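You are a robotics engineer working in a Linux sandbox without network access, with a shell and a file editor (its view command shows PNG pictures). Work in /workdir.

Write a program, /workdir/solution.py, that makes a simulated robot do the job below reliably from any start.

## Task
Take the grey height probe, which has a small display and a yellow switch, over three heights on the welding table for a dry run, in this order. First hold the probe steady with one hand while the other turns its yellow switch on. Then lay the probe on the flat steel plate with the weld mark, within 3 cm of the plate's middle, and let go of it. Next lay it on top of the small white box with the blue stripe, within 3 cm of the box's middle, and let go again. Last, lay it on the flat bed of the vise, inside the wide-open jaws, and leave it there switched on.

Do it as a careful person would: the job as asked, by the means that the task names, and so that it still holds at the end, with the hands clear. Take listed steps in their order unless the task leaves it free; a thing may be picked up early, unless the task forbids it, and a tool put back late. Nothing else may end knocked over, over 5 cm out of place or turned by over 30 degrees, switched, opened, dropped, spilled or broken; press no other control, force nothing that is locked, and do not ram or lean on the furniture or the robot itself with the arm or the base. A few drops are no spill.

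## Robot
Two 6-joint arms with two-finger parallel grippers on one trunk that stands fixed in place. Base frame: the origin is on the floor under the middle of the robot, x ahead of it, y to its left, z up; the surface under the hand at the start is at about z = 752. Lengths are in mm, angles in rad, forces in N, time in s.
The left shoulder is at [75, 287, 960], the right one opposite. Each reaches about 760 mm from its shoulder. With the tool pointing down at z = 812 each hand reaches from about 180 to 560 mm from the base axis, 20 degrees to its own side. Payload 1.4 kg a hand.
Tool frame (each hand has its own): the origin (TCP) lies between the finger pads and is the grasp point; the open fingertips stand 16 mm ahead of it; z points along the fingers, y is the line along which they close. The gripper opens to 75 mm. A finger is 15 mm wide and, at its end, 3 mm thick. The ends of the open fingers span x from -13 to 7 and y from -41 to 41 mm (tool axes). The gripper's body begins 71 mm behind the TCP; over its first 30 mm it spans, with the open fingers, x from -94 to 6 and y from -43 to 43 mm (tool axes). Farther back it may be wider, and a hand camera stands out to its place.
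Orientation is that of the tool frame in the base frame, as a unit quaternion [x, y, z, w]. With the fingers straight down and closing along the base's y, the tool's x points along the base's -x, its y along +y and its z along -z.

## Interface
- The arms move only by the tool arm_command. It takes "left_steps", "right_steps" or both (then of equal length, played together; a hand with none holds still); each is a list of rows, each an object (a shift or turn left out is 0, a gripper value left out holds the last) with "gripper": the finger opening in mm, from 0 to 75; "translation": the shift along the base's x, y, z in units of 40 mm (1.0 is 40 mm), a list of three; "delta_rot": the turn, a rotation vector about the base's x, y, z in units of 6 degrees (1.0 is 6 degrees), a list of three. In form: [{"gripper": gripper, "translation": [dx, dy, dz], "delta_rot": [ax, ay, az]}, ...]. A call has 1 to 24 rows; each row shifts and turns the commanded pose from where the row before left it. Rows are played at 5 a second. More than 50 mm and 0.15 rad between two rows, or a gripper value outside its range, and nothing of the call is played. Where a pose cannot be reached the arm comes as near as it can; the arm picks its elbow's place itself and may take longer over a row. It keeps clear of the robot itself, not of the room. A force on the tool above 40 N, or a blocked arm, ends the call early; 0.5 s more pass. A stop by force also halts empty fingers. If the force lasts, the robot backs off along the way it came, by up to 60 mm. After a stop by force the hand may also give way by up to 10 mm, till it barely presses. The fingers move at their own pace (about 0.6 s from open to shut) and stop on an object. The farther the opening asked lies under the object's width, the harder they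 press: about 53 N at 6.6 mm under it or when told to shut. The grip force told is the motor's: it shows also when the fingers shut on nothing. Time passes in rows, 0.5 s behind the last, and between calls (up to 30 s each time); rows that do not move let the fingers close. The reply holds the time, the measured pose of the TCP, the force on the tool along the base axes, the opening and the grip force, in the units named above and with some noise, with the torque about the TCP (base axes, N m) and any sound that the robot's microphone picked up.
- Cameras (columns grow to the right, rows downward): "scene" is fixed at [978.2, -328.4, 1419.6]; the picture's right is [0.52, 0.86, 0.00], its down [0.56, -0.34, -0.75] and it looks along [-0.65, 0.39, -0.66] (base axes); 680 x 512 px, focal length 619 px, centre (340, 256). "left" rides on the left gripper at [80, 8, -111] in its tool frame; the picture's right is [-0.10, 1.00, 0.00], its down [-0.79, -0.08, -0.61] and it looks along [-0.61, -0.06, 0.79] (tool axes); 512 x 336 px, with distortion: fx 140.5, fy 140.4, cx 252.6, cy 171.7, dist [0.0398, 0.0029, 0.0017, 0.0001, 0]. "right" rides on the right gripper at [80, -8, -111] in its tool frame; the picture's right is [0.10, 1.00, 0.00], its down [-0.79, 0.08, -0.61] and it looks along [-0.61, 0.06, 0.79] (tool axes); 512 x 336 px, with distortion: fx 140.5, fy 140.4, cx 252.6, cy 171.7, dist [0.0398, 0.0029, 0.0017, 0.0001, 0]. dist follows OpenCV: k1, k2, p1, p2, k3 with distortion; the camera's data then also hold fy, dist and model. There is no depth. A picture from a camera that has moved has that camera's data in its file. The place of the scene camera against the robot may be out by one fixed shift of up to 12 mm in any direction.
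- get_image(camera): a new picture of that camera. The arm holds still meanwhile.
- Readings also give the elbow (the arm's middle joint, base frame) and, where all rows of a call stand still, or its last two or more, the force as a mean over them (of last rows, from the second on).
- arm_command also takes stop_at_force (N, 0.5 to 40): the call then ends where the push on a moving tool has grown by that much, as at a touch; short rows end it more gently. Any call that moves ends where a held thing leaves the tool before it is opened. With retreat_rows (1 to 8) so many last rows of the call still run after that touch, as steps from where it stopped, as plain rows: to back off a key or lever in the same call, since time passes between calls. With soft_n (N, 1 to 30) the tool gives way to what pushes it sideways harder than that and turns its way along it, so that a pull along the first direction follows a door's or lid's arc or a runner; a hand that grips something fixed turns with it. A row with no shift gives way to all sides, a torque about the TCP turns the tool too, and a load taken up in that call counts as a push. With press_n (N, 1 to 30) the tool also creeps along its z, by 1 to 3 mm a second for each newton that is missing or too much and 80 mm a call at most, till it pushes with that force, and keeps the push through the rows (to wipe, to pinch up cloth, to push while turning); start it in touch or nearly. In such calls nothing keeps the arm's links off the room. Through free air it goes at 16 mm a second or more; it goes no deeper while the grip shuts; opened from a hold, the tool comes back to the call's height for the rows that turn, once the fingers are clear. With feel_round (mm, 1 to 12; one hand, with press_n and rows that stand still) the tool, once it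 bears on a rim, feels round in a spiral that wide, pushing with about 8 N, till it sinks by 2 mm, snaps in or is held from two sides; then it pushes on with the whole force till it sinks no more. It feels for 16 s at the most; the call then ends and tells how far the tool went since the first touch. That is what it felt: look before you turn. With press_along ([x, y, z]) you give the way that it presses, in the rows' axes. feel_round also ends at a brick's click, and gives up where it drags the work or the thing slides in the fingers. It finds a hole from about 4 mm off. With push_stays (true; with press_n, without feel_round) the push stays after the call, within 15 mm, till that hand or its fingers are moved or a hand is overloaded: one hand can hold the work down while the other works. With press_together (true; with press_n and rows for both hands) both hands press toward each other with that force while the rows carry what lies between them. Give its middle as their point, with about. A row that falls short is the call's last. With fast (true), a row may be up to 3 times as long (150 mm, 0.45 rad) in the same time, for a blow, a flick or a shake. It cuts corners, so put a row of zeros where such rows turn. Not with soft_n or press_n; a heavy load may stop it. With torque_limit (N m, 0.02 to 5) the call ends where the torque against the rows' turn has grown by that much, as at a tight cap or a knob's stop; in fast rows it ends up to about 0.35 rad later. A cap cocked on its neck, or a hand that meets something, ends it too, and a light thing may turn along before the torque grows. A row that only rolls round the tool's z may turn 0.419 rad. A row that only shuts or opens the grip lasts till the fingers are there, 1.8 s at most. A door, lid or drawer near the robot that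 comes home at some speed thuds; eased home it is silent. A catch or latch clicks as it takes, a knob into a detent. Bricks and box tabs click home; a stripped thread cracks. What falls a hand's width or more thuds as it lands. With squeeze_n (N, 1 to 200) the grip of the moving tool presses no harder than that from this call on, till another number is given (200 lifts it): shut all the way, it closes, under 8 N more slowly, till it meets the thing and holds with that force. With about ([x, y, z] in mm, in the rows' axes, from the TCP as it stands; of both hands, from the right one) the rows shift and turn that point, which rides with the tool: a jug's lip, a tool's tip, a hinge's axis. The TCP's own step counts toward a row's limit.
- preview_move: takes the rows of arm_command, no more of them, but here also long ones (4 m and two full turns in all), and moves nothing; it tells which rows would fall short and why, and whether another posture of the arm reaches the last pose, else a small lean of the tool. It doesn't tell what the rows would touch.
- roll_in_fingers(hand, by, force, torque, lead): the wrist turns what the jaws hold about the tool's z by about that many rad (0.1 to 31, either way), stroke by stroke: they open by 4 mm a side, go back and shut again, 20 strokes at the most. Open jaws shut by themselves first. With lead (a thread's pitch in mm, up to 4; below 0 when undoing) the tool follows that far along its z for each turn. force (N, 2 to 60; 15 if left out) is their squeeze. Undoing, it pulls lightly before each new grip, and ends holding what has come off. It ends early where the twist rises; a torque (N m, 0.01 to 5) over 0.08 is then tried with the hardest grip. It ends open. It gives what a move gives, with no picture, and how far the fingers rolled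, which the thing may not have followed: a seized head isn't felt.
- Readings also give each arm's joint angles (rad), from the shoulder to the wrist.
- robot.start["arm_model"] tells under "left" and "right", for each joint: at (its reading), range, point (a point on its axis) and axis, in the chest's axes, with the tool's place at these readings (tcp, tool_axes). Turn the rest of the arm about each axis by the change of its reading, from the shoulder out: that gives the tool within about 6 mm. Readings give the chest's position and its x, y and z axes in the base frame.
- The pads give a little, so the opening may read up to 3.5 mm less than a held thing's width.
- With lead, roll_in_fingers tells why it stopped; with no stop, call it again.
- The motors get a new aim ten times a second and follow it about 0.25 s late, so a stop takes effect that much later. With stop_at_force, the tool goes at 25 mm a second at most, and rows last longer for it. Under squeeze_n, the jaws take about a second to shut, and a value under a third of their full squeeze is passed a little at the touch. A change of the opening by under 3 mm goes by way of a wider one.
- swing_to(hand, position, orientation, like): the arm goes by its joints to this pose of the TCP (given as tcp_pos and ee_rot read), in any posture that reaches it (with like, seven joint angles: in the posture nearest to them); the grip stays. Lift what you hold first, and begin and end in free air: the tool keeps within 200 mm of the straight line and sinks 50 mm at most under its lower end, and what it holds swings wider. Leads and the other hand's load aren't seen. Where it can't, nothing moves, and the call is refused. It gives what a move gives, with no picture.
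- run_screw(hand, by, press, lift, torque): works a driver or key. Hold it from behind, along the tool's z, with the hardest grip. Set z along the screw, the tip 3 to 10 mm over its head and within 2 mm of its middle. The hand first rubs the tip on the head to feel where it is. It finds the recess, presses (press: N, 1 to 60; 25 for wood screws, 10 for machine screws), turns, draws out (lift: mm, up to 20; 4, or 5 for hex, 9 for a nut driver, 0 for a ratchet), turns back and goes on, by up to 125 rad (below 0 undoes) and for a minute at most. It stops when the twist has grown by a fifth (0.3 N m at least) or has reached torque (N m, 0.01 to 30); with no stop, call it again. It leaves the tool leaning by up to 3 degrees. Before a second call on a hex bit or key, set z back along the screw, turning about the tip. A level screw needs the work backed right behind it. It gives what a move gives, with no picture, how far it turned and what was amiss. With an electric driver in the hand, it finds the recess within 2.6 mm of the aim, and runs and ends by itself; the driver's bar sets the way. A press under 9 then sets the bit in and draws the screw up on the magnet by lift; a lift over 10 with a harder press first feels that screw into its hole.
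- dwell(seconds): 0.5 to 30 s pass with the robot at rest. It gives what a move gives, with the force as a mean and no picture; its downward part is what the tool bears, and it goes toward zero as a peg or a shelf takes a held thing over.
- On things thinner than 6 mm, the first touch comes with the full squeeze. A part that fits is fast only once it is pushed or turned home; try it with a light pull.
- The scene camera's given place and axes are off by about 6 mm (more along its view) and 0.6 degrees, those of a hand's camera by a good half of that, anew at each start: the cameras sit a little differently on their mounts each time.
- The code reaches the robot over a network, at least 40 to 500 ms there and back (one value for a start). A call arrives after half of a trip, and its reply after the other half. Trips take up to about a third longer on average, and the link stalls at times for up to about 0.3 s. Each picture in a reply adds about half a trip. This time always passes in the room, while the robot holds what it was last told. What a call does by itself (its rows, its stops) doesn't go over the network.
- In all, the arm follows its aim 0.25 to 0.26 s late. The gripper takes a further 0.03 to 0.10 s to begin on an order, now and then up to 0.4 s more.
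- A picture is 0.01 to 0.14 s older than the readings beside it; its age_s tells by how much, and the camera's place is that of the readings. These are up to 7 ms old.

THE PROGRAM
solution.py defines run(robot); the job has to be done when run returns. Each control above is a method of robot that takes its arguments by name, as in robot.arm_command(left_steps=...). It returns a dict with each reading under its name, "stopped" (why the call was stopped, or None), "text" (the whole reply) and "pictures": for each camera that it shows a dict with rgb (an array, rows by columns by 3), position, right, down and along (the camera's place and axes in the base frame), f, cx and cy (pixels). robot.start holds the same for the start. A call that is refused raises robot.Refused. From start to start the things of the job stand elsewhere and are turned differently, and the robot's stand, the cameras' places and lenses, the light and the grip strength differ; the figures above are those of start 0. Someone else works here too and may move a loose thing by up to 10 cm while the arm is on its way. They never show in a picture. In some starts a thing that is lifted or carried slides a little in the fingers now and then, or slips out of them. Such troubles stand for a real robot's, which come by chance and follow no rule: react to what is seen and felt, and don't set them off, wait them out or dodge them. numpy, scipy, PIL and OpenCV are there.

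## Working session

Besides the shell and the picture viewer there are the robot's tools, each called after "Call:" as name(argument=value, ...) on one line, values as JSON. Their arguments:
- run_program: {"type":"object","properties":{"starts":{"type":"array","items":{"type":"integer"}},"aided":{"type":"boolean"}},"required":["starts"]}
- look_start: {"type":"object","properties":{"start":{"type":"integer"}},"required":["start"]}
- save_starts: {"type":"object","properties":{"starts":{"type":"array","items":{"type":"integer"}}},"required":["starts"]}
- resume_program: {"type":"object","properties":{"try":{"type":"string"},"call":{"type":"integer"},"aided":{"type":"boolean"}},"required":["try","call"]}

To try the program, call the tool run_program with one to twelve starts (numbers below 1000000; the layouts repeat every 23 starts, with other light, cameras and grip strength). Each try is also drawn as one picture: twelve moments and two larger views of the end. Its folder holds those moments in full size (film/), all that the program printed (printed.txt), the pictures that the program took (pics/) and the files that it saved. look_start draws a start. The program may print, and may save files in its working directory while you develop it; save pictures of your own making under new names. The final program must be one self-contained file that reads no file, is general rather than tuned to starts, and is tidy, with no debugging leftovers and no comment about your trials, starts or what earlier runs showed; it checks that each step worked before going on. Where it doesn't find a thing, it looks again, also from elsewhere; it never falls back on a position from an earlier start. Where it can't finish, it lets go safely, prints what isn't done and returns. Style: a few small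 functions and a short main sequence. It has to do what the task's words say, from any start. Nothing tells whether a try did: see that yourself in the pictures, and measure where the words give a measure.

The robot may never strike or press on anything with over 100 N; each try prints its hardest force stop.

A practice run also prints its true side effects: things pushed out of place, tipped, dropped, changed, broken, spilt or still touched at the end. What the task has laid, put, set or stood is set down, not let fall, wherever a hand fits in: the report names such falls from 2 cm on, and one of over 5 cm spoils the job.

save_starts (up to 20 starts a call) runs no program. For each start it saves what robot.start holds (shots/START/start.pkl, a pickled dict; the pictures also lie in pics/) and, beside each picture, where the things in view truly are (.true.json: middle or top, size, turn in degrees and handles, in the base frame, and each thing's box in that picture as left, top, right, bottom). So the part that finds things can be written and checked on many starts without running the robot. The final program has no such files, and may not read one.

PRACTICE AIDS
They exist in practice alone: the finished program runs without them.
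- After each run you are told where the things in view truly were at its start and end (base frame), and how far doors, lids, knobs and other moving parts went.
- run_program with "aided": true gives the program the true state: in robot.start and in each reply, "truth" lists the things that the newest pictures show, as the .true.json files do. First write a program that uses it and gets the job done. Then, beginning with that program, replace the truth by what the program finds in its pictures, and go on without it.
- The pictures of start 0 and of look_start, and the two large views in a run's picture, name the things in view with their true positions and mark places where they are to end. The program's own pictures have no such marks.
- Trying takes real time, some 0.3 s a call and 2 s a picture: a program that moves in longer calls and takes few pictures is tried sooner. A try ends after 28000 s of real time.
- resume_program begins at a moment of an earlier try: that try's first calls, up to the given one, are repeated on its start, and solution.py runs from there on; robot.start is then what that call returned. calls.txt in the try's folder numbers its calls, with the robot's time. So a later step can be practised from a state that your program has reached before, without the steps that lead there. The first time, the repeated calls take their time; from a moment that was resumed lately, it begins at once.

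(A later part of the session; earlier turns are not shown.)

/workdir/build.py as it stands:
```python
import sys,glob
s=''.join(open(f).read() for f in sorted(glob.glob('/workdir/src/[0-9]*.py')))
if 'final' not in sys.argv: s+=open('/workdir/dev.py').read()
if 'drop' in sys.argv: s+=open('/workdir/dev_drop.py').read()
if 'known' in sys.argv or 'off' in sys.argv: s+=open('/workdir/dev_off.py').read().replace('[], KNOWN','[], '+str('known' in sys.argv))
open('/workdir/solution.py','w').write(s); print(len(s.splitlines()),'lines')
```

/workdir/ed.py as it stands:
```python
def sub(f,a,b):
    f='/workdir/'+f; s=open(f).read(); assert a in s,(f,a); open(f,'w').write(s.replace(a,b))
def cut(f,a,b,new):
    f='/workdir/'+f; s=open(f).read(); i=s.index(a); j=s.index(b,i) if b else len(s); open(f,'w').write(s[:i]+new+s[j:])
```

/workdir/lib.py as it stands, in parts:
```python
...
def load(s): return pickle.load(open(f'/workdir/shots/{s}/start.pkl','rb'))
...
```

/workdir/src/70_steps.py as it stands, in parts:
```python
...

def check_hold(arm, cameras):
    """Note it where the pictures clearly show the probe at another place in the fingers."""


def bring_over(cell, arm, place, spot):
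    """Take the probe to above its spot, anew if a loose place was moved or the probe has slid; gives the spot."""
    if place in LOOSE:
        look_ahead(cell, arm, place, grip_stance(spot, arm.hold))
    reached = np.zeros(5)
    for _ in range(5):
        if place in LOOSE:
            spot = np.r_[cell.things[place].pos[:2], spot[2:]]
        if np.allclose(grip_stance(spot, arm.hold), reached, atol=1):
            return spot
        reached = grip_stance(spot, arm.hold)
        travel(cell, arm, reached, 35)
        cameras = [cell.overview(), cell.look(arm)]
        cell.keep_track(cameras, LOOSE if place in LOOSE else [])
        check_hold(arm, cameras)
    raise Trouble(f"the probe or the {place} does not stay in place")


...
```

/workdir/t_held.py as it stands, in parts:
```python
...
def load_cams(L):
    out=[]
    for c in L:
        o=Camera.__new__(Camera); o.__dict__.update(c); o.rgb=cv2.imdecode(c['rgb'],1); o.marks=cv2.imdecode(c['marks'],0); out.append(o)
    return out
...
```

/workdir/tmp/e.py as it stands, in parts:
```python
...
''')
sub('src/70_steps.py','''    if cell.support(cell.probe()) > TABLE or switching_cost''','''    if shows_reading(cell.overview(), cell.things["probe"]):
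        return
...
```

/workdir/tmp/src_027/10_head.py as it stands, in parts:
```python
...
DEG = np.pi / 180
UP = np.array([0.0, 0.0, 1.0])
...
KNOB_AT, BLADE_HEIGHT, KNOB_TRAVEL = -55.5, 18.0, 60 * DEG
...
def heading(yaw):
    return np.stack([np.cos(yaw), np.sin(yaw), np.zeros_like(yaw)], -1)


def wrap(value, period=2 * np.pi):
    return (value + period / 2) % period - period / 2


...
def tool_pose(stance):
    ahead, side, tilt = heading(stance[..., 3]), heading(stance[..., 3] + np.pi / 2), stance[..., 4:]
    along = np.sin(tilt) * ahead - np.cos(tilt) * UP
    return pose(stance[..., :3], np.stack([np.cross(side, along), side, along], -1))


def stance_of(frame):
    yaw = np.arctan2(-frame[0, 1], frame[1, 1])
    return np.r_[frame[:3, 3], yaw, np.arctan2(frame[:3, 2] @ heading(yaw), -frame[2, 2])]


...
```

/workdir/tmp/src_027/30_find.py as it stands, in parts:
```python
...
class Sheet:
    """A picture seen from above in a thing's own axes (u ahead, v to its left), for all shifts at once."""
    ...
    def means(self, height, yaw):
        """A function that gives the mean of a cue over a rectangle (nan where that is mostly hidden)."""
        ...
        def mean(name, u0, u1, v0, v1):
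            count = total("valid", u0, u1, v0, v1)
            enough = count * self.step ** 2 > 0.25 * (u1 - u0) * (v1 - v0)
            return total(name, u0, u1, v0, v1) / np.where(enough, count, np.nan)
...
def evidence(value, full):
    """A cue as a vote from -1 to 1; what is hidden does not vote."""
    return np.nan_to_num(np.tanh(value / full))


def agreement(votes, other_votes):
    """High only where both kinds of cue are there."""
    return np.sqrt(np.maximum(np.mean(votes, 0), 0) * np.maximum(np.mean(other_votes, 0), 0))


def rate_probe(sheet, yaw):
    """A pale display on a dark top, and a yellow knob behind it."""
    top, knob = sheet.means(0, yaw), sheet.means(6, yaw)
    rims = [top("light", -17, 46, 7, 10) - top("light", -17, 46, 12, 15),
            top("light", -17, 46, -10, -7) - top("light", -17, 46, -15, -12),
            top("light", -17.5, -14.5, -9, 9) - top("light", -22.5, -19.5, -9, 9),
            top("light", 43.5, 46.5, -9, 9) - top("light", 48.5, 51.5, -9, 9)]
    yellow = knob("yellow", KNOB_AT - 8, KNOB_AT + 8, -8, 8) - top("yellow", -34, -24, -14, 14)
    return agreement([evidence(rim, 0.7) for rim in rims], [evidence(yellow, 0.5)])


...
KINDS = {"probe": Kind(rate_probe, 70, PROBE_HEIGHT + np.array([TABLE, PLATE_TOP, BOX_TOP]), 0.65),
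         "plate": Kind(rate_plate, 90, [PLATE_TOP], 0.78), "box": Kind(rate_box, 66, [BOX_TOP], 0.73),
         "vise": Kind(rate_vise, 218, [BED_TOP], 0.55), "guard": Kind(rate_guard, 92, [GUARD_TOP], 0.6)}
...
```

View /workdir/tmp/m.png

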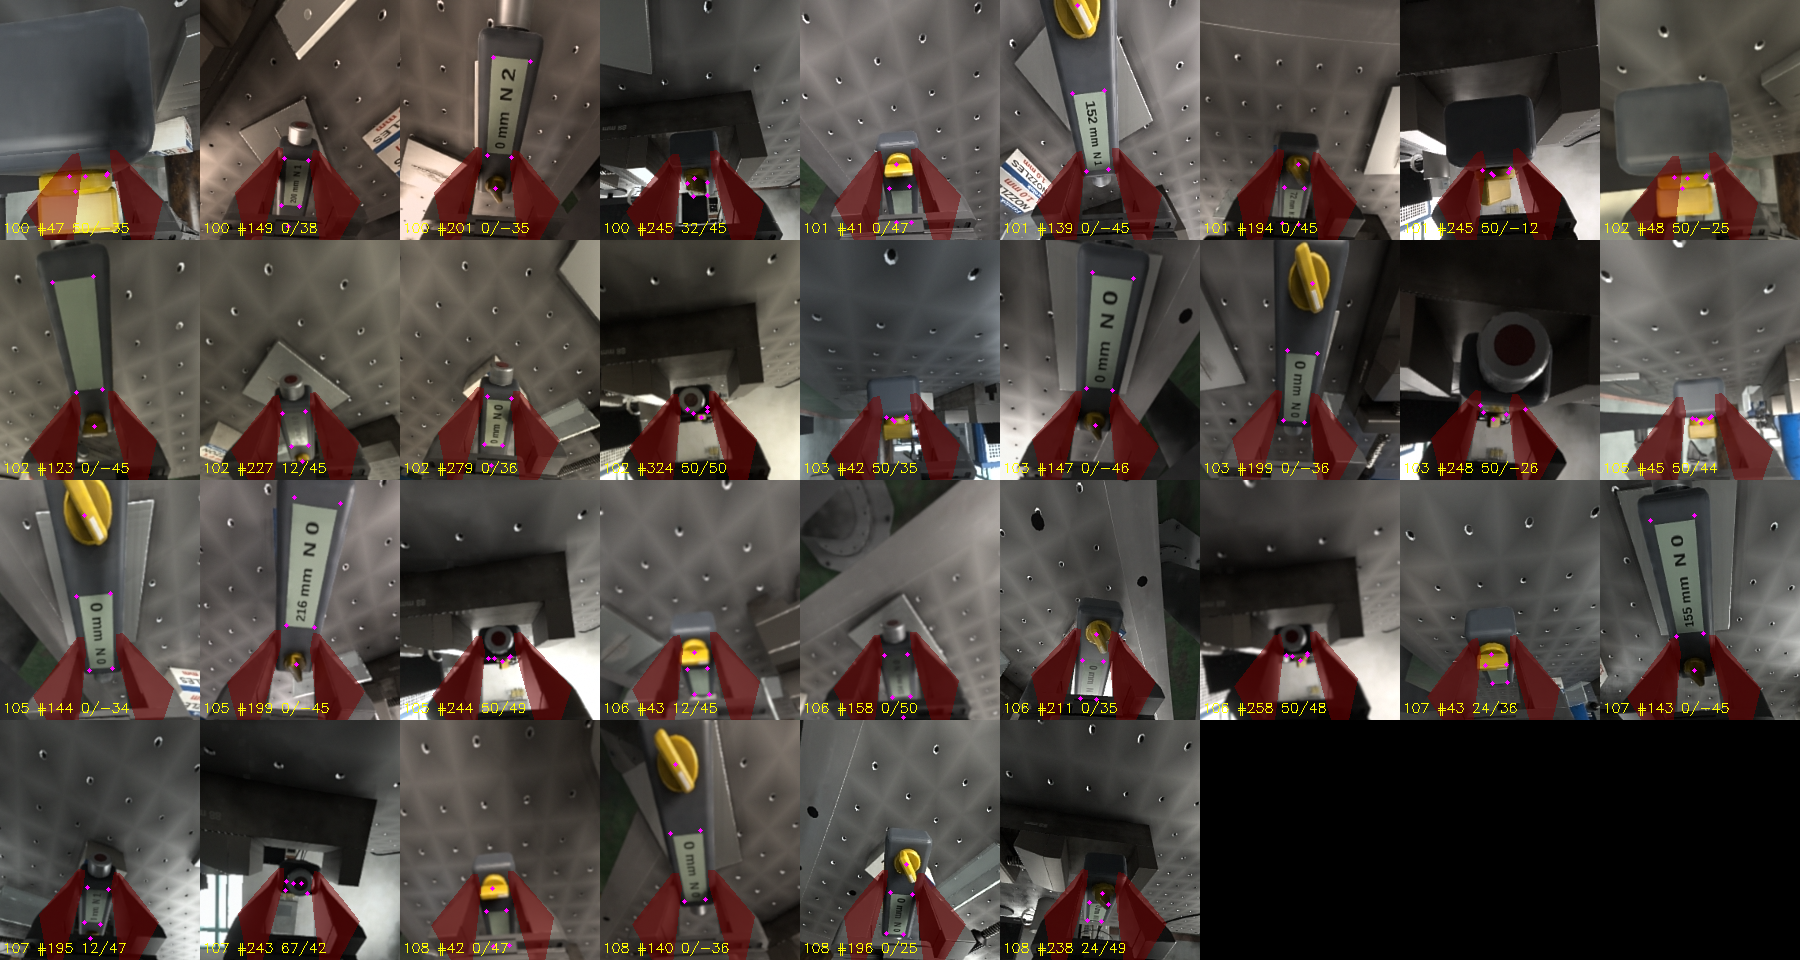

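```bash
cd /workdir && cat > t_held3.py <<'E'
from t_held import *
def cues(sheet,yaw):
    top, knob = sheet.means(0, yaw), sheet.means(6, yaw)
    rims = [top("light", -17, 46, 7, 10) - top("light", -17, 46, 12, 15),
            top("light", -17, 46, -10, -7) - top("light", -17, 46, -15, -12),
            top("light", -17.5, -14.5, -9, 9) - top("light", -22.5, -19.5, -9, 9),
            top("light", 43.5, 46.5, -9, 9) - top("light", 48.5, 51.5, -9, 9)]
    yellow = knob("yellow", KNOB_AT - 8, KNOB_AT + 8, -8, 8) - top("yellow", -34, -24, -14, 14)
    return np.array([*rims,yellow],np.float32)[:,:,115:126]
def one(case):
    name,T,st,L=case[:4]; cams=load_cams(L); top=T.pos; yaw=T.yaw
    if len(case)>4:
        hold=case[4]; top=st[:3]+hold[2]*heading(st[3])+hold[3]*UP; yaw=st[3]-hold[0]
    return name,st[4]/DEG,(T.pos-st[:3])@heading(st[3]),np.cos(st[3]-yaw),np.array([cues(Sheet(c,top,120,70,1.0),yaw) for c in cams])
if __name__=='__main__':
    R=pickle.load(open('tmp/held.pkl','rb'))+pickle.load(open('tmp/held2.pkl','rb'))
    with Pool(2) as p: pickle.dump(p.map(one,R),open('tmp/held3.pkl','wb'))
E
OMP_NUM_THREADS=1 python3 t_held3.py
cat > t_held4.py <<'E'
import pickle,numpy as np,sys
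O=pickle.load(open('tmp/held3.pkl','rb')); u=np.arange(-120,121)
ev=lambda v,f: np.nan_to_num(np.tanh(v/f))
def v0(c): return np.sqrt(np.maximum(ev(c[:4],.7).mean(0),0)*np.maximum(ev(c[4],.5),0))
def v1(c): return np.maximum((ev(c[:4],.7).sum(0)+2*ev(c[4],.5))/6,0)
def v2(c): return np.sqrt(np.maximum(ev(c[:4],.7).mean(0),0)*np.maximum(np.where(np.isnan(c[4]),.6,ev(c[4],.5)),0))
def v3(c): return np.maximum((ev(c[:2],.7).sum(0)*.5+ev(c[2:4],.7).sum(0)+ev(c[4],.5))/4,0)
def decide(s,back,sign,shift,thr,ratio):
    """the program expects the probe at u=shift"""
    ok=(np.abs(back+sign*u)<=65); near=np.abs(u-shift)<=10
    k=np.where(ok,s,0).argmax()
    return u[k] if s[k]>thr and s[k]>ratio*s[near].max() else shift
for f in (v0,v1,v2,v3):
  for lim in (28,99):
    S=[np.linalg.norm([f(c) for c in C[:1+(tilt<lim)]],axis=0).max(1) for n,tilt,back,sign,C in O]
    for thr,ratio in ((.3,1.3),(.4,1.3),(.4,1.6),(.5,1.3)):
        fa=[(o[0],d) for o,s in zip(O,S) for d in [decide(s,o[2],o[3],0,thr,ratio)] if d]
        det=[]
        for o,s in zip(O,S):
            if abs(o[2])>30 and o[0][:3]>'027':
                shift=-45*np.sign(o[2])*o[3]; det.append((o[1]<28,abs(decide(s,o[2],o[3],shift,thr,ratio))<12))
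        det=np.array(det); mid=[abs(decide(s,o[2],o[3],sh,thr,ratio))<12 for o,s in zip(O,S) if abs(o[2])<20 for sh in(-40,40)]
        print(f.__name__,lim,thr,ratio,'false alarms',len(fa),'of',len(O),'| low tilt',det[det[:,0],1].sum(),'/',det[:,0].sum(),'steep',det[~det[:,0],1].sum(),'/',(~det[:,0]).sum(),'| mid',sum(mid),'/',len(mid),fa[:3])
E
python3 t_held4.py | sed 's/np.int64//g'
```

```text
v0 28 0.3 1.3 false alarms 2 of 169 | low tilt 19 / 21 steep 6 / 8 | mid 264 / 272 [('021_start75 #46', (-72)), ('028_start100 #149', (84))]
v0 28 0.4 1.3 false alarms 0 of 169 | low tilt 19 / 21 steep 6 / 8 | mid 260 / 272 []
v0 28 0.4 1.6 false alarms 0 of 169 | low tilt 19 / 21 steep 6 / 8 | mid 260 / 272 []
v0 28 0.5 1.3 false alarms 0 of 169 | low tilt 17 / 21 steep 6 / 8 | mid 248 / 272 []
v0 99 0.3 1.3 false alarms 1 of 169 | low tilt 19 / 21 steep 7 / 8 | mid 264 / 272 [('028_start100 #149', (84))]
v0 99 0.4 1.3 false alarms 0 of 169 | low tilt 19 / 21 steep 6 / 8 | mid 262 / 272 []
v0 99 0.4 1.6 false alarms 0 of 169 | low tilt 19 / 21 steep 5 / 8 | mid 260 / 272 []
v0 99 0.5 1.3 false alarms 0 of 169 | low tilt 17 / 21 steep 6 / 8 | mid 252 / 272 []
v1 28 0.3 1.3 false alarms 0 of 169 | low tilt 21 / 21 steep 7 / 8 | mid 268 / 272 []
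v1 28 0.4 1.3 false alarms 0 of 169 | low tilt 21 / 21 steep 6 / 8 | mid 260 / 272 []
v1 28 0.4 1.6 false alarms 0 of 169 | low tilt 21 / 21 steep 6 / 8 | mid 260 / 272 []
v1 28 0.5 1.3 false alarms 0 of 169 | low tilt 20 / 21 steep 6 / 8 | mid 254 / 272 []
v1 99 0.3 1.3 false alarms 0 of 169 | low tilt 21 / 21 steep 8 / 8 | mid 263 / 272 []
v1 99 0.4 1.3 false alarms 0 of 169 | low tilt 21 / 21 steep 7 / 8 | mid 261 / 272 []
v1 99 0.4 1.6 false alarms 0 of 169 | low tilt 21 / 21 steep 6 / 8 | mid 261 / 272 []
v1 99 0.5 1.3 false alarms 0 of 169 | low tilt 20 / 21 steep 6 / 8 | mid 258 / 272 []
v2 28 0.3 1.3 false alarms 2 of 169 | low tilt 19 / 21 steep 6 / 8 | mid 260 / 272 [('021_start75 #46', (-72)), ('028_start100 #149', (84))]
v2 28 0.4 1.3 false alarms 0 of 169 | low tilt 19 / 21 steep 6 / 8 | mid 256 / 272 []
v2 28 0.4 1.6 false alarms 0 of 169 | low tilt 19 / 21 steep 6 / 8 | mid 251 / 272 []
v2 28 0.5 1.3 false alarms 0 of 169 | low tilt 17 / 21 steep 6 / 8 | mid 246 / 272 []
v2 99 0.3 1.3 false alarms 1 of 169 | low tilt 19 / 21 steep 7 / 8 | mid 260 / 272 [('028_start100 #149', (84))]
v2 99 0.4 1.3 false alarms 0 of 169 | low tilt 19 / 21 steep 6 / 8 | mid 258 / 272 []
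v2 99 0.4 1.6 false alarms 0 of 169 | low tilt 19 / 21 steep 5 / 8 | mid 251 / 272 []
v2 99 0.5 1.3 false alarms 0 of 169 | low tilt 17 / 21 steep 6 / 8 | mid 250 / 272 []
v3 28 0.3 1.3 false alarms 0 of 169 | low tilt 21 / 21 steep 8 / 8 | mid 267 / 272 []
v3 28 0.4 1.3 false alarms 0 of 169 | low tilt 21 / 21 steep 6 / 8 | mid 261 / 272 []
v3 28 0.4 1.6 false alarms 0 of 169 | low tilt 21 / 21 steep 6 / 8 | mid 250 / 272 []
v3 28 0.5 1.3 false alarms 0 of 169 | low tilt 19 / 21 steep 6 / 8 | mid 228 / 272 []
v3 99 0.3 1.3 false alarms 0 of 169 | low tilt 21 / 21 steep 8 / 8 | mid 268 / 272 []
v3 99 0.4 1.3 false alarms 0 of 169 | low tilt 21 / 21 steep 7 / 8 | mid 264 / 272 []
v3 99 0.4 1.6 false alarms 0 of 169 | low tilt 21 / 21 steep 7 / 8 | mid 251 / 272 []
v3 99 0.5 1.3 false alarms 0 of 169 | low tilt 19 / 21 steep 6 / 8 | mid 230 / 272 []
```

```bash
cd /workdir && python3 - <<'E'
from ed import *
sub('src/30_find.py','''def rate_probe(sheet, yaw):
    """A pale display on a dark top, and a yellow knob behind it."""''','''def probe_votes(sheet, yaw):
    """For the rims of a pale display on a dark top, and for a yellow knob behind it."""''')
sub('src/30_find.py','''    return agreement([evidence(rim, 0.7) for rim in rims], [evidence(yellow, 0.5)])
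''','''    return [evidence(rim, 0.7) for rim in rims], [evidence(yellow, 0.5)]


def rate_probe(sheet, yaw):
    return agreement(*probe_votes(sheet, yaw))
''')
cut('src/70_steps.py','def check_hold','def bring_over','''def check_hold(arm, cameras):
    """Correct the hold where the pictures clearly show that the probe has slid along in the fingers."""
    stance, shifts = stance_of(arm.true_pose()), np.arange(-65, 66)
    sheets = [Sheet(camera, stance[:3] + arm.hold[3] * UP, shifts[-1], KINDS["probe"].size, 1.0) for camera in cameras]
    votes = [probe_votes(sheet, stance[3] - arm.hold[0]) for sheet in sheets]
    scores = np.linalg.norm([np.maximum(np.mean(rims + 2 * knob, 0), 0) for rims, knob in votes], axis=0)
    scores, backs = scores[:, np.abs(shifts) <= 5].max(1), shifts * np.cos(arm.hold[0])
    if scores.max() > max(0.4, 1.4 * scores[np.abs(backs - arm.hold[2]) <= 10].max(initial=0)):
        arm.hold[2] = backs[scores.argmax()]


''')
E
cat > t_held5.py <<'E'
from t_held import *
class A:
    def __init__(s,st,hold): s.st,s.hold=st,hold.copy()
    def true_pose(s): return tool_pose(s.st)
def one(case):
    name,T,st,L=case[:4]; cams=load_cams(L)
    if len(case)>4: hold=case[4]
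    else:
        side=np.pi*(abs(wrap(st[3]-T.yaw))>1.5); back=(T.pos-st[:3])@heading(st[3]); st=st.copy(); st[3]=T.yaw+side; st[:3]=T.pos-back*heading(st[3])-8*UP; hold=np.array([side,st[4],back,8])
    out=[]
    for off in (0,-45,45,-25,25):
        a=A(st,hold+[0,0,off,0]); check_hold(a,cams); out.append(a.hold[2]-hold[2])
    return name,st[4]/DEG,out
if __name__=='__main__':
    R=pickle.load(open('tmp/held.pkl','rb'))+pickle.load(open('tmp/held2.pkl','rb'))
    with Pool(2) as p: O=p.map(one,R)
    E=np.array([o[2] for o in O]); print('left alone when right',(E[:,0]==0).sum(),len(E),'corrected',(abs(E[:,1:])<10).sum(0))
    for o in O:
        if np.abs(o[2]).max()>=10: print(o[0],round(o[1]),np.round(o[2]))
E
OMP_NUM_THREADS=1 python3 t_held5.py
cat >> t_held4.py <<'E'
print()
M=[]
for n,tilt,back,sign,C in O:
    s=np.linalg.norm([v1(c) for c in C],axis=0).max(1); far=(np.abs(back+sign*u)<=65)&(np.abs(u)>10); near=np.abs(u)<=10
    M.append((min(s[far].max()/.4,s[far].max()/s[near].max()/1.4),n,round(tilt),s[near].max().round(2),s[far].max().round(2),u[far][s[far].argmax()]))
for m in sorted(M)[-6:]: print('margin',m)
E
python3 t_held4.py | grep margin | sed 's/np.[a-z]*[0-9]*//g'
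```

```text
left alone when right 169 169 corrected [162 163 162 160]
021_start72 #47 45 [  0. -45. -50. -25. -50.]
021_start72 #50 43 [  0. -45.  -1. -25.  -1.]
021_start74 #102 43 [  0. -45.  45. -25.  25.]
021_start74 #105 42 [  0. -45.  45. -25.  25.]
021_start75 #46 31 [ 0. 21. 21. 21. 25.]
021_start75 #49 31 [ 0.  1.  1.  1. 25.]
028_start100 #47 49 [  0. -45.  45. -25.  25.]
028_start101 #245 49 [  0. -45.  45. -25.  25.]
028_start102 #324 48 [ 0.  4.  4.  4. 25.]
028_start107 #43 23 [ 0. -1. -1. -1. 25.]
margin ((0.6087164), '019_start49 #204', 1, (0.59), (0.51), (11))
margin ((0.61116976), '028_start102 #324', 48, (0.7), (0.6), (-11))
margin ((0.6162428), '019_start61 #230', 10, (0.66), (0.57), (11))
margin ((0.75712305), '021_start75 #46', 31, (0.47), (0.5), (21))
margin ((0.7898167), '028_start101 #245', 49, (0.31), (0.35), (-12))
margin ((0.8161399), '021_start72 #47', 45, (0.43), (0.5), (-49))
```

```bash
cd /workdir && python3 build.py off && python3 -c "import solution"
```

```text
1096 lines
```

Call:
run_program(starts=[109,110,112,113,130], aided=true)

```text
start 109: the program ran to its end; ended at 573 s after 281 calls; force stops 0; side effects: none; picture: runs/029_start109/film.png
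truly, at the start (base frame, mm): laser height probe middle [516.0, -39.0, 767.0], turned 0.0 degrees; probe switch middle [461.0, -39.0, 789.0], turned to -0.0 degrees (shut 0.0, open 60.0); weld test plate middle [348.0, -195.0, 758.0], turned -34.0 degrees; nozzle box middle [436.0, -416.0, 777.0], turned -28.0 degrees; vise bed top [645.0, -182.0, 802.0], turned -90.0 degrees; GAS key middle [553.0, 479.0, 812.0], slid to -0.0 (shut 0.0, open 2.0); CLEAR key middle [536.0, 501.0, 812.0], slid to -0.0 (shut 0.0, open 2.0); HOLD key middle [571.0, 456.0, 812.0], slid to -0.0 (shut 0.0, open 2.0); pendant enabling button middle [605.0, 345.0, 796.0], slid to -0.0 (shut 0.0, open 3.0); RUN key middle [588.0, 434.0, 812.0], slid to -0.0 (shut 0.0, open 2.0); clear spatter guard middle [572.0, -410.0, 787.0], turned -96.0 degrees; vise jaw middle [645.0, -276.0, 822.0], slid to 30.0 (shut -70.0, open 36.0); DEL key middle [576.0, 497.0, 812.0], slid to -0.0 (shut 0.0, open 2.0); HOME key middle [559.0, 519.0, 812.0], slid to -0.0 (shut 0.0, open 2.0); REC key middle [594.0, 474.0, 812.0], slid to -0.0 (shut 0.0, open 2.0); pendant stop button middle [661.0, 321.0, 836.0], slid to 0.0 (shut 0.0, open 6.0)
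truly, at the end (base frame, mm): laser height probe middle [620.0, -195.0, 817.0], turned -180.0 degrees; probe switch middle [675.0, -194.0, 839.0], turned to 60.0 degrees (shut 0.0, open 60.0); weld test plate middle [348.0, -195.0, 758.0], turned -34.0 degrees; nozzle box middle [436.0, -416.0, 777.0], turned -28.0 degrees; vise bed top [645.0, -182.0, 802.0], turned -90.0 degrees; CLEAR key middle [536.0, 501.0, 812.0], slid to -0.0 (shut 0.0, open 2.0); GAS key middle [553.0, 479.0, 812.0], slid to -0.0 (shut 0.0, open 2.0); HOLD key middle [571.0, 456.0, 812.0], slid to -0.0 (shut 0.0, open 2.0); clear spatter guard middle [572.0, -410.0, 787.0], turned -96.0 degrees; HOME key middle [559.0, 519.0, 812.0], slid to -0.0 (shut 0.0, open 2.0); RUN key middle [588.0, 434.0, 812.0], slid to -0.0 (shut 0.0, open 2.0); DEL key middle [576.0, 497.0, 812.0], slid to -0.0 (shut 0.0, open 2.0); REC key middle [594.0, 474.0, 812.0], slid to -0.0 (shut 0.0, open 2.0); pendant enabling button middle [605.0, 345.0, 796.0], slid to -0.0 (shut 0.0, open 3.0); SPEED key middle [611.0, 452.0, 812.0], slid to -0.0 (shut 0.0, open 2.0); Z plus key middle [582.0, 537.0, 812.0], slid to -0.0 (shut 0.0, open 2.0)
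truly, parts that move: probe switch turns from 0 (shut) to 60 (open) degrees: -0 at the start, -0 to 60 on the way, 60 at the end; GAS key slides from 0 (shut) to 2 (open) mm: -0 at the start, -0 to -0 on the way, -0 at the end; CLEAR key slides from 0 (shut) to 2 (open) mm: -0 at the start, -0 to -0 on the way, -0 at the end; HOLD key slides from 0 (shut) to 2 (open) mm: -0 at the start, -0 to -0 on the way, -0 at the end; pendant enabling button slides from 0 (shut) to 3 (open) mm: -0 at the start, -0 to -0 on the way, -0 at the end; RUN key slides from 0 (shut) to 2 (open) mm: -0 at the start, -0 to -0 on the way, -0 at the end; vise jaw slides from -70 (shut) to 36 (open) mm: 30 at the start, 30 to 30 on the way, 30 at the end; DEL key slides from 0 (shut) to 2 (open) mm: -0 at the start, -0 to -0 on the way, -0 at the end

start 110: the program ran to its end; ended at 613 s after 303 calls; force stops 0; side effects: none; picture: runs/029_start110/film.png
truly, at the start (base frame, mm): laser height probe middle [607.0, 276.0, 767.0], turned 0.0 degrees; probe switch middle [552.0, 276.0, 789.0], turned to -0.0 degrees (shut 0.0, open 60.0); weld test plate middle [292.0, 186.0, 758.0], turned 103.0 degrees; nozzle box middle [397.0, -232.0, 777.0], turned 59.0 degrees; vise bed top [617.0, 59.0, 802.0], turned -90.0 degrees; clear spatter guard middle [544.0, -169.0, 787.0], turned -96.0 degrees; vise screw middle [617.0, -213.0, 821.0], turned to 2700.0 degrees (shut 0.0, open 360.0); pendant stop button middle [560.0, 371.0, 836.0], slid to 0.0 (shut 0.0, open 6.0); pendant enabling button middle [505.0, 395.0, 796.0], slid to -0.0 (shut 0.0, open 3.0); vise jaw middle [617.0, -35.0, 822.0], slid to 30.0 (shut -70.0, open 36.0); RUN key middle [488.0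, 484.0, 812.0], slid to -0.0 (shut 0.0, open 2.0); HOLD key middle [471.0, 506.0, 812.0], slid to -0.0 (shut 0.0, open 2.0); machine vise middle [617.0, 1.0, 798.0], turned -90.0 degrees; GAS key middle [453.0, 529.0, 812.0], slid to -0.0 (shut 0.0, open 2.0); SPEED key middle [511.0, 502.0, 812.0], slid to -0.0 (shut 0.0, open 2.0); CLEAR key middle [436.0, 551.0, 812.0], slid to -0.0 (shut 0.0, open 2.0)
truly, at the end (base frame, mm): laser height probe middle [633.0, 39.0, 817.0], turned -2.0 degrees; probe switch middle [578.0, 41.0, 839.0], turned to 60.0 degrees (shut 0.0, open 60.0); weld test plate middle [292.0, 186.0, 758.0], turned 103.0 degrees; nozzle box middle [397.0, -232.0, 777.0], turned 59.0 degrees; vise bed top [617.0, 59.0, 802.0], turned -90.0 degrees; GAS key middle [453.0, 529.0, 812.0], slid to -0.0 (shut 0.0, open 2.0); HOLD key middle [471.0, 506.0, 812.0], slid to -0.0 (shut 0.0, open 2.0); CLEAR key middle [436.0, 551.0, 812.0], slid to -0.0 (shut 0.0, open 2.0); RUN key middle [488.0, 484.0, 812.0], slid to -0.0 (shut 0.0, open 2.0); pendant enabling button middle [505.0, 395.0, 796.0], slid to -0.0 (shut 0.0, open 3.0); DEL key middle [476.0, 547.0, 812.0], slid to -0.0 (shut 0.0, open 2.0); REC key middle [494.0, 524.0, 812.0], slid to -0.0 (shut 0.0, open 2.0); SPEED key middle [511.0, 502.0, 812.0], slid to -0.0 (shut 0.0, open 2.0); pendant stop button middle [560.0, 371.0, 836.0], slid to 0.0 (shut 0.0, open 6.0); X plus key middle [517.0, 542.0, 812.0], slid to -0.0 (shut 0.0, open 2.0); RESET key middle [534.0, 520.0, 812.0], slid to -0.0 (shut 0.0, open 2.0)
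truly, parts that move: probe switch turns from 0 (shut) to 60 (open) degrees: -0 at the start, -0 to 60 on the way, 60 at the end; vise screw turns from 0 (shut) to 360 (open) degrees: 2700 at the start, 2700 to 2700 on the way, 2700 at the end; pendant stop button slides from 0 (shut) to 6 (open) mm: 0 at the start, 0 to 0 on the way, 0 at the end; pendant enabling button slides from 0 (shut) to 3 (open) mm: -0 at the start, -0 to -0 on the way, -0 at the end; vise jaw slides from -70 (shut) to 36 (open) mm: 30 at the start, 30 to 30 on the way, 30 at the end; RUN key slides from 0 (shut) to 2 (open) mm: -0 at the start, -0 to -0 on the way, -0 at the end; HOLD key slides from 0 (shut) to 2 (open) mm: -0 at the start, -0 to -0 on the way, -0 at the end; GAS key slides from 0 (shut) to 2 (open) mm: -0 at the start, -0 to -0 on the way, -0 at the end

start 112: the program ran to its end; ended at 556 s after 287 calls; force stops 0; side effects: none; picture: runs/029_start112/film.png
truly, at the start (base frame, mm): laser height probe middle [698.0, 180.0, 767.0], turned 0.0 degrees; probe switch middle [642.0, 180.0, 789.0], turned to -0.0 degrees (shut 0.0, open 60.0); weld test plate middle [431.0, -19.0, 758.0], turned -161.0 degrees; nozzle box middle [460.0, -222.0, 777.0], turned -28.0 degrees; vise bed top [645.0, -39.0, 802.0], turned -90.0 degrees; clear spatter guard middle [572.0, -267.0, 787.0], turned -96.0 degrees; vise jaw middle [645.0, -133.0, 822.0], slid to 30.0 (shut -70.0, open 36.0)
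truly, at the end (base frame, mm): laser height probe middle [656.0, -51.0, 817.0], turned 180.0 degrees; probe switch middle [711.0, -51.0, 839.0], turned to 60.0 degrees (shut 0.0, open 60.0); weld test plate middle [431.0, -19.0, 758.0], turned -161.0 degrees; nozzle box middle [460.0, -222.0, 777.0], turned -28.0 degrees; vise bed top [645.0, -39.0, 802.0], turned -90.0 degrees; CLEAR key middle [536.0, 551.0, 812.0], slid to -0.0 (shut 0.0, open 2.0); GAS key middle [553.0, 529.0, 812.0], slid to -0.0 (shut 0.0, open 2.0); HOLD key middle [571.0, 506.0, 812.0], slid to -0.0 (shut 0.0, open 2.0); clear spatter guard middle [572.0, -267.0, 787.0], turned -96.0 degrees; RUN key middle [589.0, 484.0, 812.0], slid to -0.0 (shut 0.0, open 2.0); pendant enabling button middle [605.0, 395.0, 796.0], slid to -0.0 (shut 0.0, open 3.0); HOME key middle [559.0, 569.0, 812.0], slid to -0.0 (shut 0.0, open 2.0); DEL key middle [576.0, 547.0, 812.0], slid to -0.0 (shut 0.0, open 2.0); REC key middle [594.0, 524.0, 812.0], slid to -0.0 (shut 0.0, open 2.0); SPEED key middle [611.0, 502.0, 812.0], slid to -0.0 (shut 0.0, open 2.0); Z plus key middle [582.0, 587.0, 812.0], slid to -0.0 (shut 0.0, open 2.0)
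truly, parts that move: probe switch turns from 0 (shut) to 60 (open) degrees: -0 at the start, -0 to 60 on the way, 60 at the end; vise jaw slides from -70 (shut) to 36 (open) mm: 30 at the start, 30 to 30 on the way, 30 at the end; pendant enabling button slides from 0 (shut) to 3 (open) mm: -0 at the start, -0 to -0 on the way, -0 at the end; pendant stop button slides from 0 (shut) to 6 (open) mm: 0 at the start, 0 to 0 on the way, 0 at the end; RUN key slides from 0 (shut) to 2 (open) mm: -0 at the start, -0 to -0 on the way, -0 at the end; HOLD key slides from 0 (shut) to 2 (open) mm: -0 at the start, -0 to -0 on the way, -0 at the end; GAS key slides from 0 (shut) to 2 (open) mm: -0 at the start, -0 to -0 on the way, -0 at the end; SPEED key slides from 0 (shut) to 2 (open) mm: -0 at the start, -0 to -0 on the way, -0 at the end

start 113: the program ran to its end; ended at 838 s after 440 calls; force stops 0; side effects: none; picture: runs/029_start113/film.png
truly, at the start (base frame, mm): laser height probe middle [486.0, -20.0, 767.0], turned 0.0 degrees; probe switch middle [431.0, -20.0, 789.0], turned to -0.0 degrees (shut 0.0, open 60.0); weld test plate middle [263.0, -260.0, 758.0], turned -164.0 degrees; nozzle box middle [421.0, -354.0, 777.0], turned 144.0 degrees; vise bed top [595.0, -210.0, 802.0], turned -90.0 degrees; CLEAR key middle [486.0, 451.0, 812.0], slid to -0.0 (shut 0.0, open 2.0); GAS key middle [503.0, 429.0, 812.0], slid to -0.0 (shut 0.0, open 2.0); HOLD key middle [521.0, 406.0, 812.0], slid to -0.0 (shut 0.0, open 2.0); RUN key middle [538.0, 384.0, 812.0], slid to -0.0 (shut 0.0, open 2.0); pendant enabling button middle [555.0, 295.0, 796.0], slid to -0.0 (shut 0.0, open 3.0); HOME key middle [509.0, 469.0, 812.0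], slid to -0.0 (shut 0.0, open 2.0); DEL key middle [526.0, 447.0, 812.0], slid to -0.0 (shut 0.0, open 2.0); REC key middle [544.0, 424.0, 812.0], slid to -0.0 (shut 0.0, open 2.0); SPEED key middle [561.0, 402.0, 812.0], slid to -0.0 (shut 0.0, open 2.0); vise jaw middle [595.0, -304.0, 822.0], slid to 30.0 (shut -70.0, open 36.0); pendant stop button middle [610.0, 271.0, 836.0], slid to 0.0 (shut 0.0, open 6.0)
truly, at the end (base frame, mm): laser height probe middle [597.0, -223.0, 817.0], turned 179.0 degrees; probe switch middle [652.0, -224.0, 839.0], turned to 60.0 degrees (shut 0.0, open 60.0); weld test plate middle [263.0, -260.0, 758.0], turned -164.0 degrees; nozzle box middle [421.0, -354.0, 777.0], turned 144.0 degrees; vise bed top [595.0, -210.0, 802.0], turned -90.0 degrees; CLEAR key middle [486.0, 451.0, 812.0], slid to -0.0 (shut 0.0, open 2.0); GAS key middle [503.0, 429.0, 812.0], slid to -0.0 (shut 0.0, open 2.0); HOLD key middle [521.0, 406.0, 812.0], slid to -0.0 (shut 0.0, open 2.0); HOME key middle [509.0, 469.0, 812.0], slid to -0.0 (shut 0.0, open 2.0); DEL key middle [526.0, 447.0, 812.0], slid to -0.0 (shut 0.0, open 2.0); RUN key middle [538.0, 384.0, 812.0], slid to -0.0 (shut 0.0, open 2.0); clear spatter guard middle [522.0, -438.0, 787.0], turned -96.0 degrees; REC key middle [544.0, 424.0, 812.0], slid to -0.0 (shut 0.0, open 2.0); Z plus key middle [532.0, 487.0, 812.0], slid to -0.0 (shut 0.0, open 2.0); Y plus key middle [549.0, 464.0, 812.0], slid to -0.0 (shut 0.0, open 2.0); SPEED key middle [561.0, 402.0, 812.0], slid to -0.0 (shut 0.0, open 2.0)
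truly, parts that move: probe switch turns from 0 (shut) to 60 (open) degrees: -0 at the start, -0 to 60 on the way, 60 at the end; CLEAR key slides from 0 (shut) to 2 (open) mm: -0 at the start, -0 to -0 on the way, -0 at the end; GAS key slides from 0 (shut) to 2 (open) mm: -0 at the start, -0 to -0 on the way, -0 at the end; HOLD key slides from 0 (shut) to 2 (open) mm: -0 at the start, -0 to -0 on the way, -0 at the end; RUN key slides from 0 (shut) to 2 (open) mm: -0 at the start, -0 to -0 on the way, -0 at the end; pendant enabling button slides from 0 (shut) to 3 (open) mm: -0 at the start, -0 to -0 on the way, -0 at the end; HOME key slides from 0 (shut) to 2 (open) mm: -0 at the start, -0 to -0 on the way, -0 at the end; DEL key slides from 0 (shut) to 2 (open) mm: -0 at the start, -0 to -0 on the way, -0 at the end

start 130: the program ran to its end; ended at 539 s after 284 calls; force stops 0; side effects: none; picture: runs/029_start130/film.png
truly, at the start (base frame, mm): laser height probe middle [601.0, 183.0, 767.0], turned 0.0 degrees; probe switch middle [545.0, 183.0, 789.0], turned to -0.0 degrees (shut 0.0, open 60.0); weld test plate middle [380.0, 40.0, 758.0], turned 14.0 degrees; nozzle box middle [533.0, -128.0, 777.0], turned -178.0 degrees; vise bed top [745.0, 9.0, 802.0], turned -90.0 degrees; pendant enabling button middle [555.0, 345.0, 796.0], slid to -0.0 (shut 0.0, open 3.0); pendant stop button middle [611.0, 321.0, 836.0], slid to 0.0 (shut 0.0, open 6.0); RUN key middle [538.0, 434.0, 812.0], slid to -0.0 (shut 0.0, open 2.0); HOLD key middle [521.0, 456.0, 812.0], slid to -0.0 (shut 0.0, open 2.0); GAS key middle [503.0, 479.0, 812.0], slid to -0.0 (shut 0.0, open 2.0); CLEAR key middle [486.0, 501.0, 812.0], slid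 to -0.0 (shut 0.0, open 2.0)
truly, at the end (base frame, mm): laser height probe middle [748.0, -3.0, 817.0], turned 0.0 degrees; probe switch middle [693.0, -3.0, 839.0], turned to 60.0 degrees (shut 0.0, open 60.0); weld test plate middle [380.0, 40.0, 758.0], turned 14.0 degrees; nozzle box middle [533.0, -128.0, 777.0], turned -178.0 degrees; vise bed top [745.0, 9.0, 802.0], turned -90.0 degrees; CLEAR key middle [486.0, 501.0, 812.0], slid to -0.0 (shut 0.0, open 2.0); GAS key middle [503.0, 479.0, 812.0], slid to -0.0 (shut 0.0, open 2.0); HOLD key middle [521.0, 456.0, 812.0], slid to -0.0 (shut 0.0, open 2.0); RUN key middle [538.0, 434.0, 812.0], slid to -0.0 (shut 0.0, open 2.0); HOME key middle [509.0, 519.0, 812.0], slid to -0.0 (shut 0.0, open 2.0); DEL key middle [526.0, 497.0, 812.0], slid to -0.0 (shut 0.0, open 2.0); REC key middle [544.0, 474.0, 812.0], slid to -0.0 (shut 0.0, open 2.0); pendant enabling button middle [555.0, 345.0, 796.0], slid to -0.0 (shut 0.0, open 3.0); SPEED key middle [561.0, 452.0, 812.0], slid to -0.0 (shut 0.0, open 2.0); Z plus key middle [532.0, 537.0, 812.0], slid to -0.0 (shut 0.0, open 2.0); Y plus key middle [549.0, 514.0, 812.0], slid to -0.0 (shut 0.0, open 2.0)
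truly, parts that move: probe switch turns from 0 (shut) to 60 (open) degrees: -0 at the start, -0 to 60 on the way, 60 at the end; pendant enabling button slides from 0 (shut) to 3 (open) mm: -0 at the start, -0 to -0 on the way, -0 at the end; pendant stop button slides from 0 (shut) to 6 (open) mm: 0 at the start, 0 to 0 on the way, 0 at the end; RUN key slides from 0 (shut) to 2 (open) mm: -0 at the start, -0 to -0 on the way, -0 at the end; HOLD key slides from 0 (shut) to 2 (open) mm: -0 at the start, -0 to -0 on the way, -0 at the end; GAS key slides from 0 (shut) to 2 (open) mm: -0 at the start, -0 to -0 on the way, -0 at the end; CLEAR key slides from 0 (shut) to 2 (open) mm: -0 at the start, -0 to -0 on the way, -0 at the end; SPEED key slides from 0 (shut) to 2 (open) mm: -0 at the start, -0 to -0 on the way, -0 at the end
```

```bash
cd /workdir && for d in runs/029*; do echo "== $d $(cat $d/printed.txt)"; grep -E "OFFSET|HOLD|TROUBLE|!!|lay_on|switch_on" $d/trace.txt | grep -v click | sed 's/^ *//' | cut -c1-110 | tr '\n' ';'; echo; grep -E "locate probe" $d/trace.txt | sed 's/.*TRUE//' | uniq | tr '\n' ';'; echo; done
```

```text
== runs/029_start109 
#24 switch_on ;OFFSET 25;HOLD 0 -> 27;HOLD 27 -> 27;#124 lay_on  plate;OFFSET -35;HOLD 1 -> -32;HOLD -32 -> -32;#182 lay_on  box;OFFSET -35;HOLD -1 -> -36;HOLD -36 -> -36;#232 lay_on  vise;OFFSET -35;HOLD 24 -> 24;
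 [510.3 -42.3 767. ] 0.0 tilt 0 sw -0.0; [384.3  -0.3 767. ] -75.0 tilt 0 sw 0.0; [382.3  -0.3 767. ] -76.0 tilt 0 sw 60.0; [ 340.3 -198.3  779. ] 146.0 tilt 0 sw 60.0; [ 431.3 -421.3  817. ] 155.0 tilt 0 sw 60.0; [ 614.3 -198.3  817. ] -180.0 tilt 0 sw 60.0;
== runs/029_start110 
#24 switch_on ;OFFSET 50;HOLD 0 -> 48;HOLD 48 -> 48;#130 lay_on  plate;OFFSET -45;HOLD 0 -> -46;HOLD -46 -> -46;#184 lay_on  box;OFFSET 25;HOLD -1 -> 25;HOLD 25 -> 25;#236 lay_on  vise;OFFSET 25;HOLD 25 -> 48;HOLD 48 -> 48;
 [602.  268.1 767. ] 0.0 tilt 0 sw -0.0; [500.  137.1 767. ] -106.0 tilt 0 sw 0.0; [500.  139.1 767. ] -106.0 tilt 0 sw 60.0; [288.  177.1 779. ] -77.0 tilt 0 sw 60.0; [ 397.  -241.9  817. ] -89.0 tilt 0 sw 60.0; [628.   31.1 817. ] -2.0 tilt 0 sw 60.0;
== runs/029_start112 
#24 switch_on ;OFFSET 35;HOLD 0 -> 0;#127 lay_on  plate;OFFSET 45;HOLD 0 -> 43;HOLD 43 -> 43;#183 lay_on  box;OFFSET 35;HOLD 13 -> 49;HOLD 49 -> 49;#234 lay_on  vise;OFFSET -50;HOLD 24 -> -30;HOLD -30 -> -30;
 [699.7 175.7 767. ] 0.0 tilt 0 sw -0.0; [361.7 103.7 767. ] -90.0 tilt 0 sw 0.0; [360.7 104.7 767. ] -91.0 tilt 0 sw 60.0; [432.7 -24.3 779. ] -146.0 tilt 0 sw 60.0; [ 461.7 -227.3  817. ] 122.0 tilt 0 sw 60.0; [657.7 -55.3 817. ] 180.0 tilt 0 sw 60.0;
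== runs/029_start113 
#24 switch_on ;OFFSET -25;HOLD 0 -> -26;HOLD -26 -> -26;TROUBLE the probe is not where it was;TROUBLE the probe is not where it was;#100 switch_on ;OFFSET -35;HOLD 1 -> -33;HOLD -33 -> -33;#210 lay_on  plate;OFFSET -50;TROUBLE the plate is out of sight;TROUBLE the plate is out of sight;TROUBLE the plate is out of sight;#277 lay_on  plate;OFFSET -25;HOLD 0 -> -30;HOLD -30 -> -30;#343 lay_on  box;OFFSET -45;HOLD 2 -> -45;HOLD -45 -> -45;#391 lay_on  vise;OFFSET 45;HOLD -1 -> 48;HOLD 48 -> 48;
 [490.2 -25.4 767. ] 0.0 tilt 0 sw -0.0; [362.2 -83.4 767. ] -105.0 tilt 0 sw 0.0; [ 409.2 -157.4  767. ] -96.0 tilt 0 sw 0.0; [465.2 180.6 767. ] -91.0 tilt 0 sw 0.0; [465.2 181.6 767. ] -91.0 tilt 0 sw 60.0; [469.2 231.6 767. ] -92.0 tilt 0 sw 60.0; [ 267.2 -269.4  779. ] -119.0 tilt 0 sw 60.0; [ 426.2 -359.4  817. ] 114.0 tilt 0 sw 60.0; [ 601.2 -228.4  817. ] 179.0 tilt 0 sw 60.0;
== runs/029_start130 
#24 switch_on ;OFFSET 45;HOLD 1 -> 43;HOLD 43 -> 43;#126 lay_on  plate;OFFSET 45;HOLD 1 -> 46;HOLD 46 -> 46;#181 lay_on  box;OFFSET 25;HOLD 12 -> 36;HOLD 36 -> 36;#233 lay_on  vise;HOLD 42 -> 42;
 [598.9 180.6 767. ] 0.0 tilt 0 sw -0.0; [400.9 216.6 767. ] -91.0 tilt 0 sw 0.0; [398.9 216.6 767. ] -91.0 tilt 0 sw 60.0; [379.9  36.6 779. ] 15.0 tilt 0 sw 60.0; [ 535.9 -127.4  817. ] 4.0 tilt 0 sw 60.0; [745.9  -5.4 817. ] 0.0 tilt 0 sw 60.0;
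```

```bash
cd /workdir && sed -n '/#210 lay_on/,/#277 lay_on/p' runs/029_start113/trace.txt | grep -E "locate|learn|travel|TROUBLE" | sed 's/^ *//' | cut -c1-170 | head -24; python3 - <<'E'
import pickle
C=pickle.load(open('/workdir/runs/029_start113/calls.pkl','rb'))[0]
print([(i+1,c[1]['camera']) for i,c in enumerate(C) if c[0]=='get_image' and 210<i<245])
E
```

```text
#211 travel  left [463.7 132.5 774.  -91.5  50. ] 60
#215 learn left True [-1.  -0.4 -0.3] [ 0.6 -0.3 -0.3] mount [1.9 0.  0.5]
#227 travel  left [ 195.6 -222.1  881.6  240.5   50. ] 10
#234 locate plate (130) False  TRUE [ 267.2 -265.4  758. ] -164.0 tilt 0 sw 60.0
#234 locate box (130) True [ 426.  -357.8  802. ] 144d s=0.89 TRUE [ 425.2 -359.4  777. ] 144.0 tilt 0 sw 60.0
#234 travel  left [ 195.6 -222.1  811.6  240.5   50. ] 10
#239 learn left True [-0.2  0.4  3.3] [ 0.5 -0.2  0.2] mount [ 1.9 -0.   0.4]
#239 locate plate (130) False  TRUE [ 267.2 -265.4  758. ] -164.0 tilt 0 sw 60.0
#239 locate box (130) True [ 426.  -357.8  802. ] 144d s=0.89 TRUE [ 425.2 -359.4  777. ] 144.0 tilt 0 sw 60.0
#239 travel  left [ 195.6 -222.1  846.6  240.5   50. ] 10
#245 locate plate (130) False  TRUE [ 267.2 -265.4  758. ] -164.0 tilt 0 sw 60.0
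#245 locate box (130) True [ 426.  -357.8  802. ] 144d s=0.89 TRUE [ 425.2 -359.4  777. ] 144.0 tilt 0 sw 60.0
TROUBLE the plate is out of sight
TROUBLE the plate is out of sight
TROUBLE the plate is out of sight
#245 travel  left [465.  182.5 774.6 -91.5  50. ] 35
#268 travel  left [290.  380.  950.   17.2  11.5]
#272 learn left True [ 0.4  1.3 -0. ] [-0.4  0.2 -0. ] mount [1.9 0.  0.4]
#275 learn right True [-0.7 -0.8 -0.1] [ 0.1 -0.1 -0.1] mount [ 0.1 -4.4 -5.9]
#277 locate plate (130) True [ 269.5 -264.   764. ] 16d s=0.79 TRUE [ 267.2 -265.4  758. ] -164.0 tilt 0 sw 60.0
#277 locate box (130) True [ 429.5 -359.7  802. ] 147d s=1.35 TRUE [ 425.2 -359.4  777. ] 144.0 tilt 0 sw 60.0
#277 locate probe (25) True [469.2 232.3 782. ] -92d s=1.28 TRUE [469.2 231.6 767. ] -92.0 tilt 0 sw 60.0
#277 locate probe () True [469.  232.5 782. ] -92d s=1.28 TRUE [469.2 231.6 767. ] -92.0 tilt 0 sw 60.0
[(214, 'scene'), (215, 'left'), (230, 'scene'), (231, 'left'), (233, 'left'), (236, 'scene'), (237, 'left'), (239, 'left'), (241, 'scene'), (242, 'left'), (244, 'left')]
```

```bash
cd /workdir && python3 build.py final && python3 -c "import solution" && md5sum solution.py && cp solution.py tmp/final_030.py && diff tmp/final_027.py solution.py; awk 'length>140' solution.py | wc -l
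```

```text
1007 lines
986379e94eb54e5c26b861d3e5faf956  solution.py
208,209c208,209
< def rate_probe(sheet, yaw):
<     """A pale display on a dark top, and a yellow knob behind it."""
---
> def probe_votes(sheet, yaw):
>     """For the rims of a pale display on a dark top, and for a yellow knob behind it."""
216c216,220
<     return agreement([evidence(rim, 0.7) for rim in rims], [evidence(yellow, 0.5)])
---
>     return [evidence(rim, 0.7) for rim in rims], [evidence(yellow, 0.5)]
> 
> 
> def rate_probe(sheet, yaw):
>     return agreement(*probe_votes(sheet, yaw))
865a870,880
> def check_hold(arm, cameras):
>     """Correct the hold where the pictures clearly show that the probe has slid along in the fingers."""
>     stance, shifts = stance_of(arm.true_pose()), np.arange(-65, 66)
>     sheets = [Sheet(camera, stance[:3] + arm.hold[3] * UP, shifts[-1], KINDS["probe"].size, 1.0) for camera in cameras]
>     votes = [probe_votes(sheet, stance[3] - arm.hold[0]) for sheet in sheets]
>     scores = np.linalg.norm([np.maximum(np.mean(rims + 2 * knob, 0), 0) for rims, knob in votes], axis=0)
>     scores, backs = scores[:, np.abs(shifts) <= 5].max(1), shifts * np.cos(arm.hold[0])
>     if scores.max() > max(0.4, 1.4 * scores[np.abs(backs - arm.hold[2]) <= 10].max(initial=0)):
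>         arm.hold[2] = backs[scores.argmax()]
> 
> 
867,877c882,889
<     """Take the probe to above its spot, which goes along with a loose place that is moved; gives the spot."""
<     if place not in LOOSE:
<         travel(cell, arm, grip_stance(spot, arm.hold), 35)
<         cell.look(arm)
<         return spot
<     look_ahead(cell, arm, place, grip_stance(spot, arm.hold))
<     for _ in range(3):
<         spot = np.r_[cell.things[place].pos[:2], spot[2:]]
<         travel(cell, arm, grip_stance(spot, arm.hold), 35)
<         cell.keep_track([cell.overview(), cell.look(arm)])
<         if np.hypot(*(cell.things[place].pos[:2] - spot[:2])) < 1:
---
>     """Take the probe to above its spot, anew if a loose place was moved or the probe has slid; gives the spot."""
>     if place in LOOSE:
>         look_ahead(cell, arm, place, grip_stance(spot, arm.hold))
>     reached = np.zeros(5)
>     for _ in range(5):
>         if place in LOOSE:
>             spot = np.r_[cell.things[place].pos[:2], spot[2:]]
>         if np.allclose(grip_stance(spot, arm.hold), reached, atol=1):
879c891,896
<     raise Trouble(f"the {place} does not stay in place")
---
>         reached = grip_stance(spot, arm.hold)
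>         travel(cell, arm, reached, 35)
>         cameras = [cell.overview(), cell.look(arm)]
>         cell.keep_track(cameras, LOOSE if place in LOOSE else [])
>         check_hold(arm, cameras)
>     raise Trouble(f"the probe or the {place} does not stay in place")
0
```

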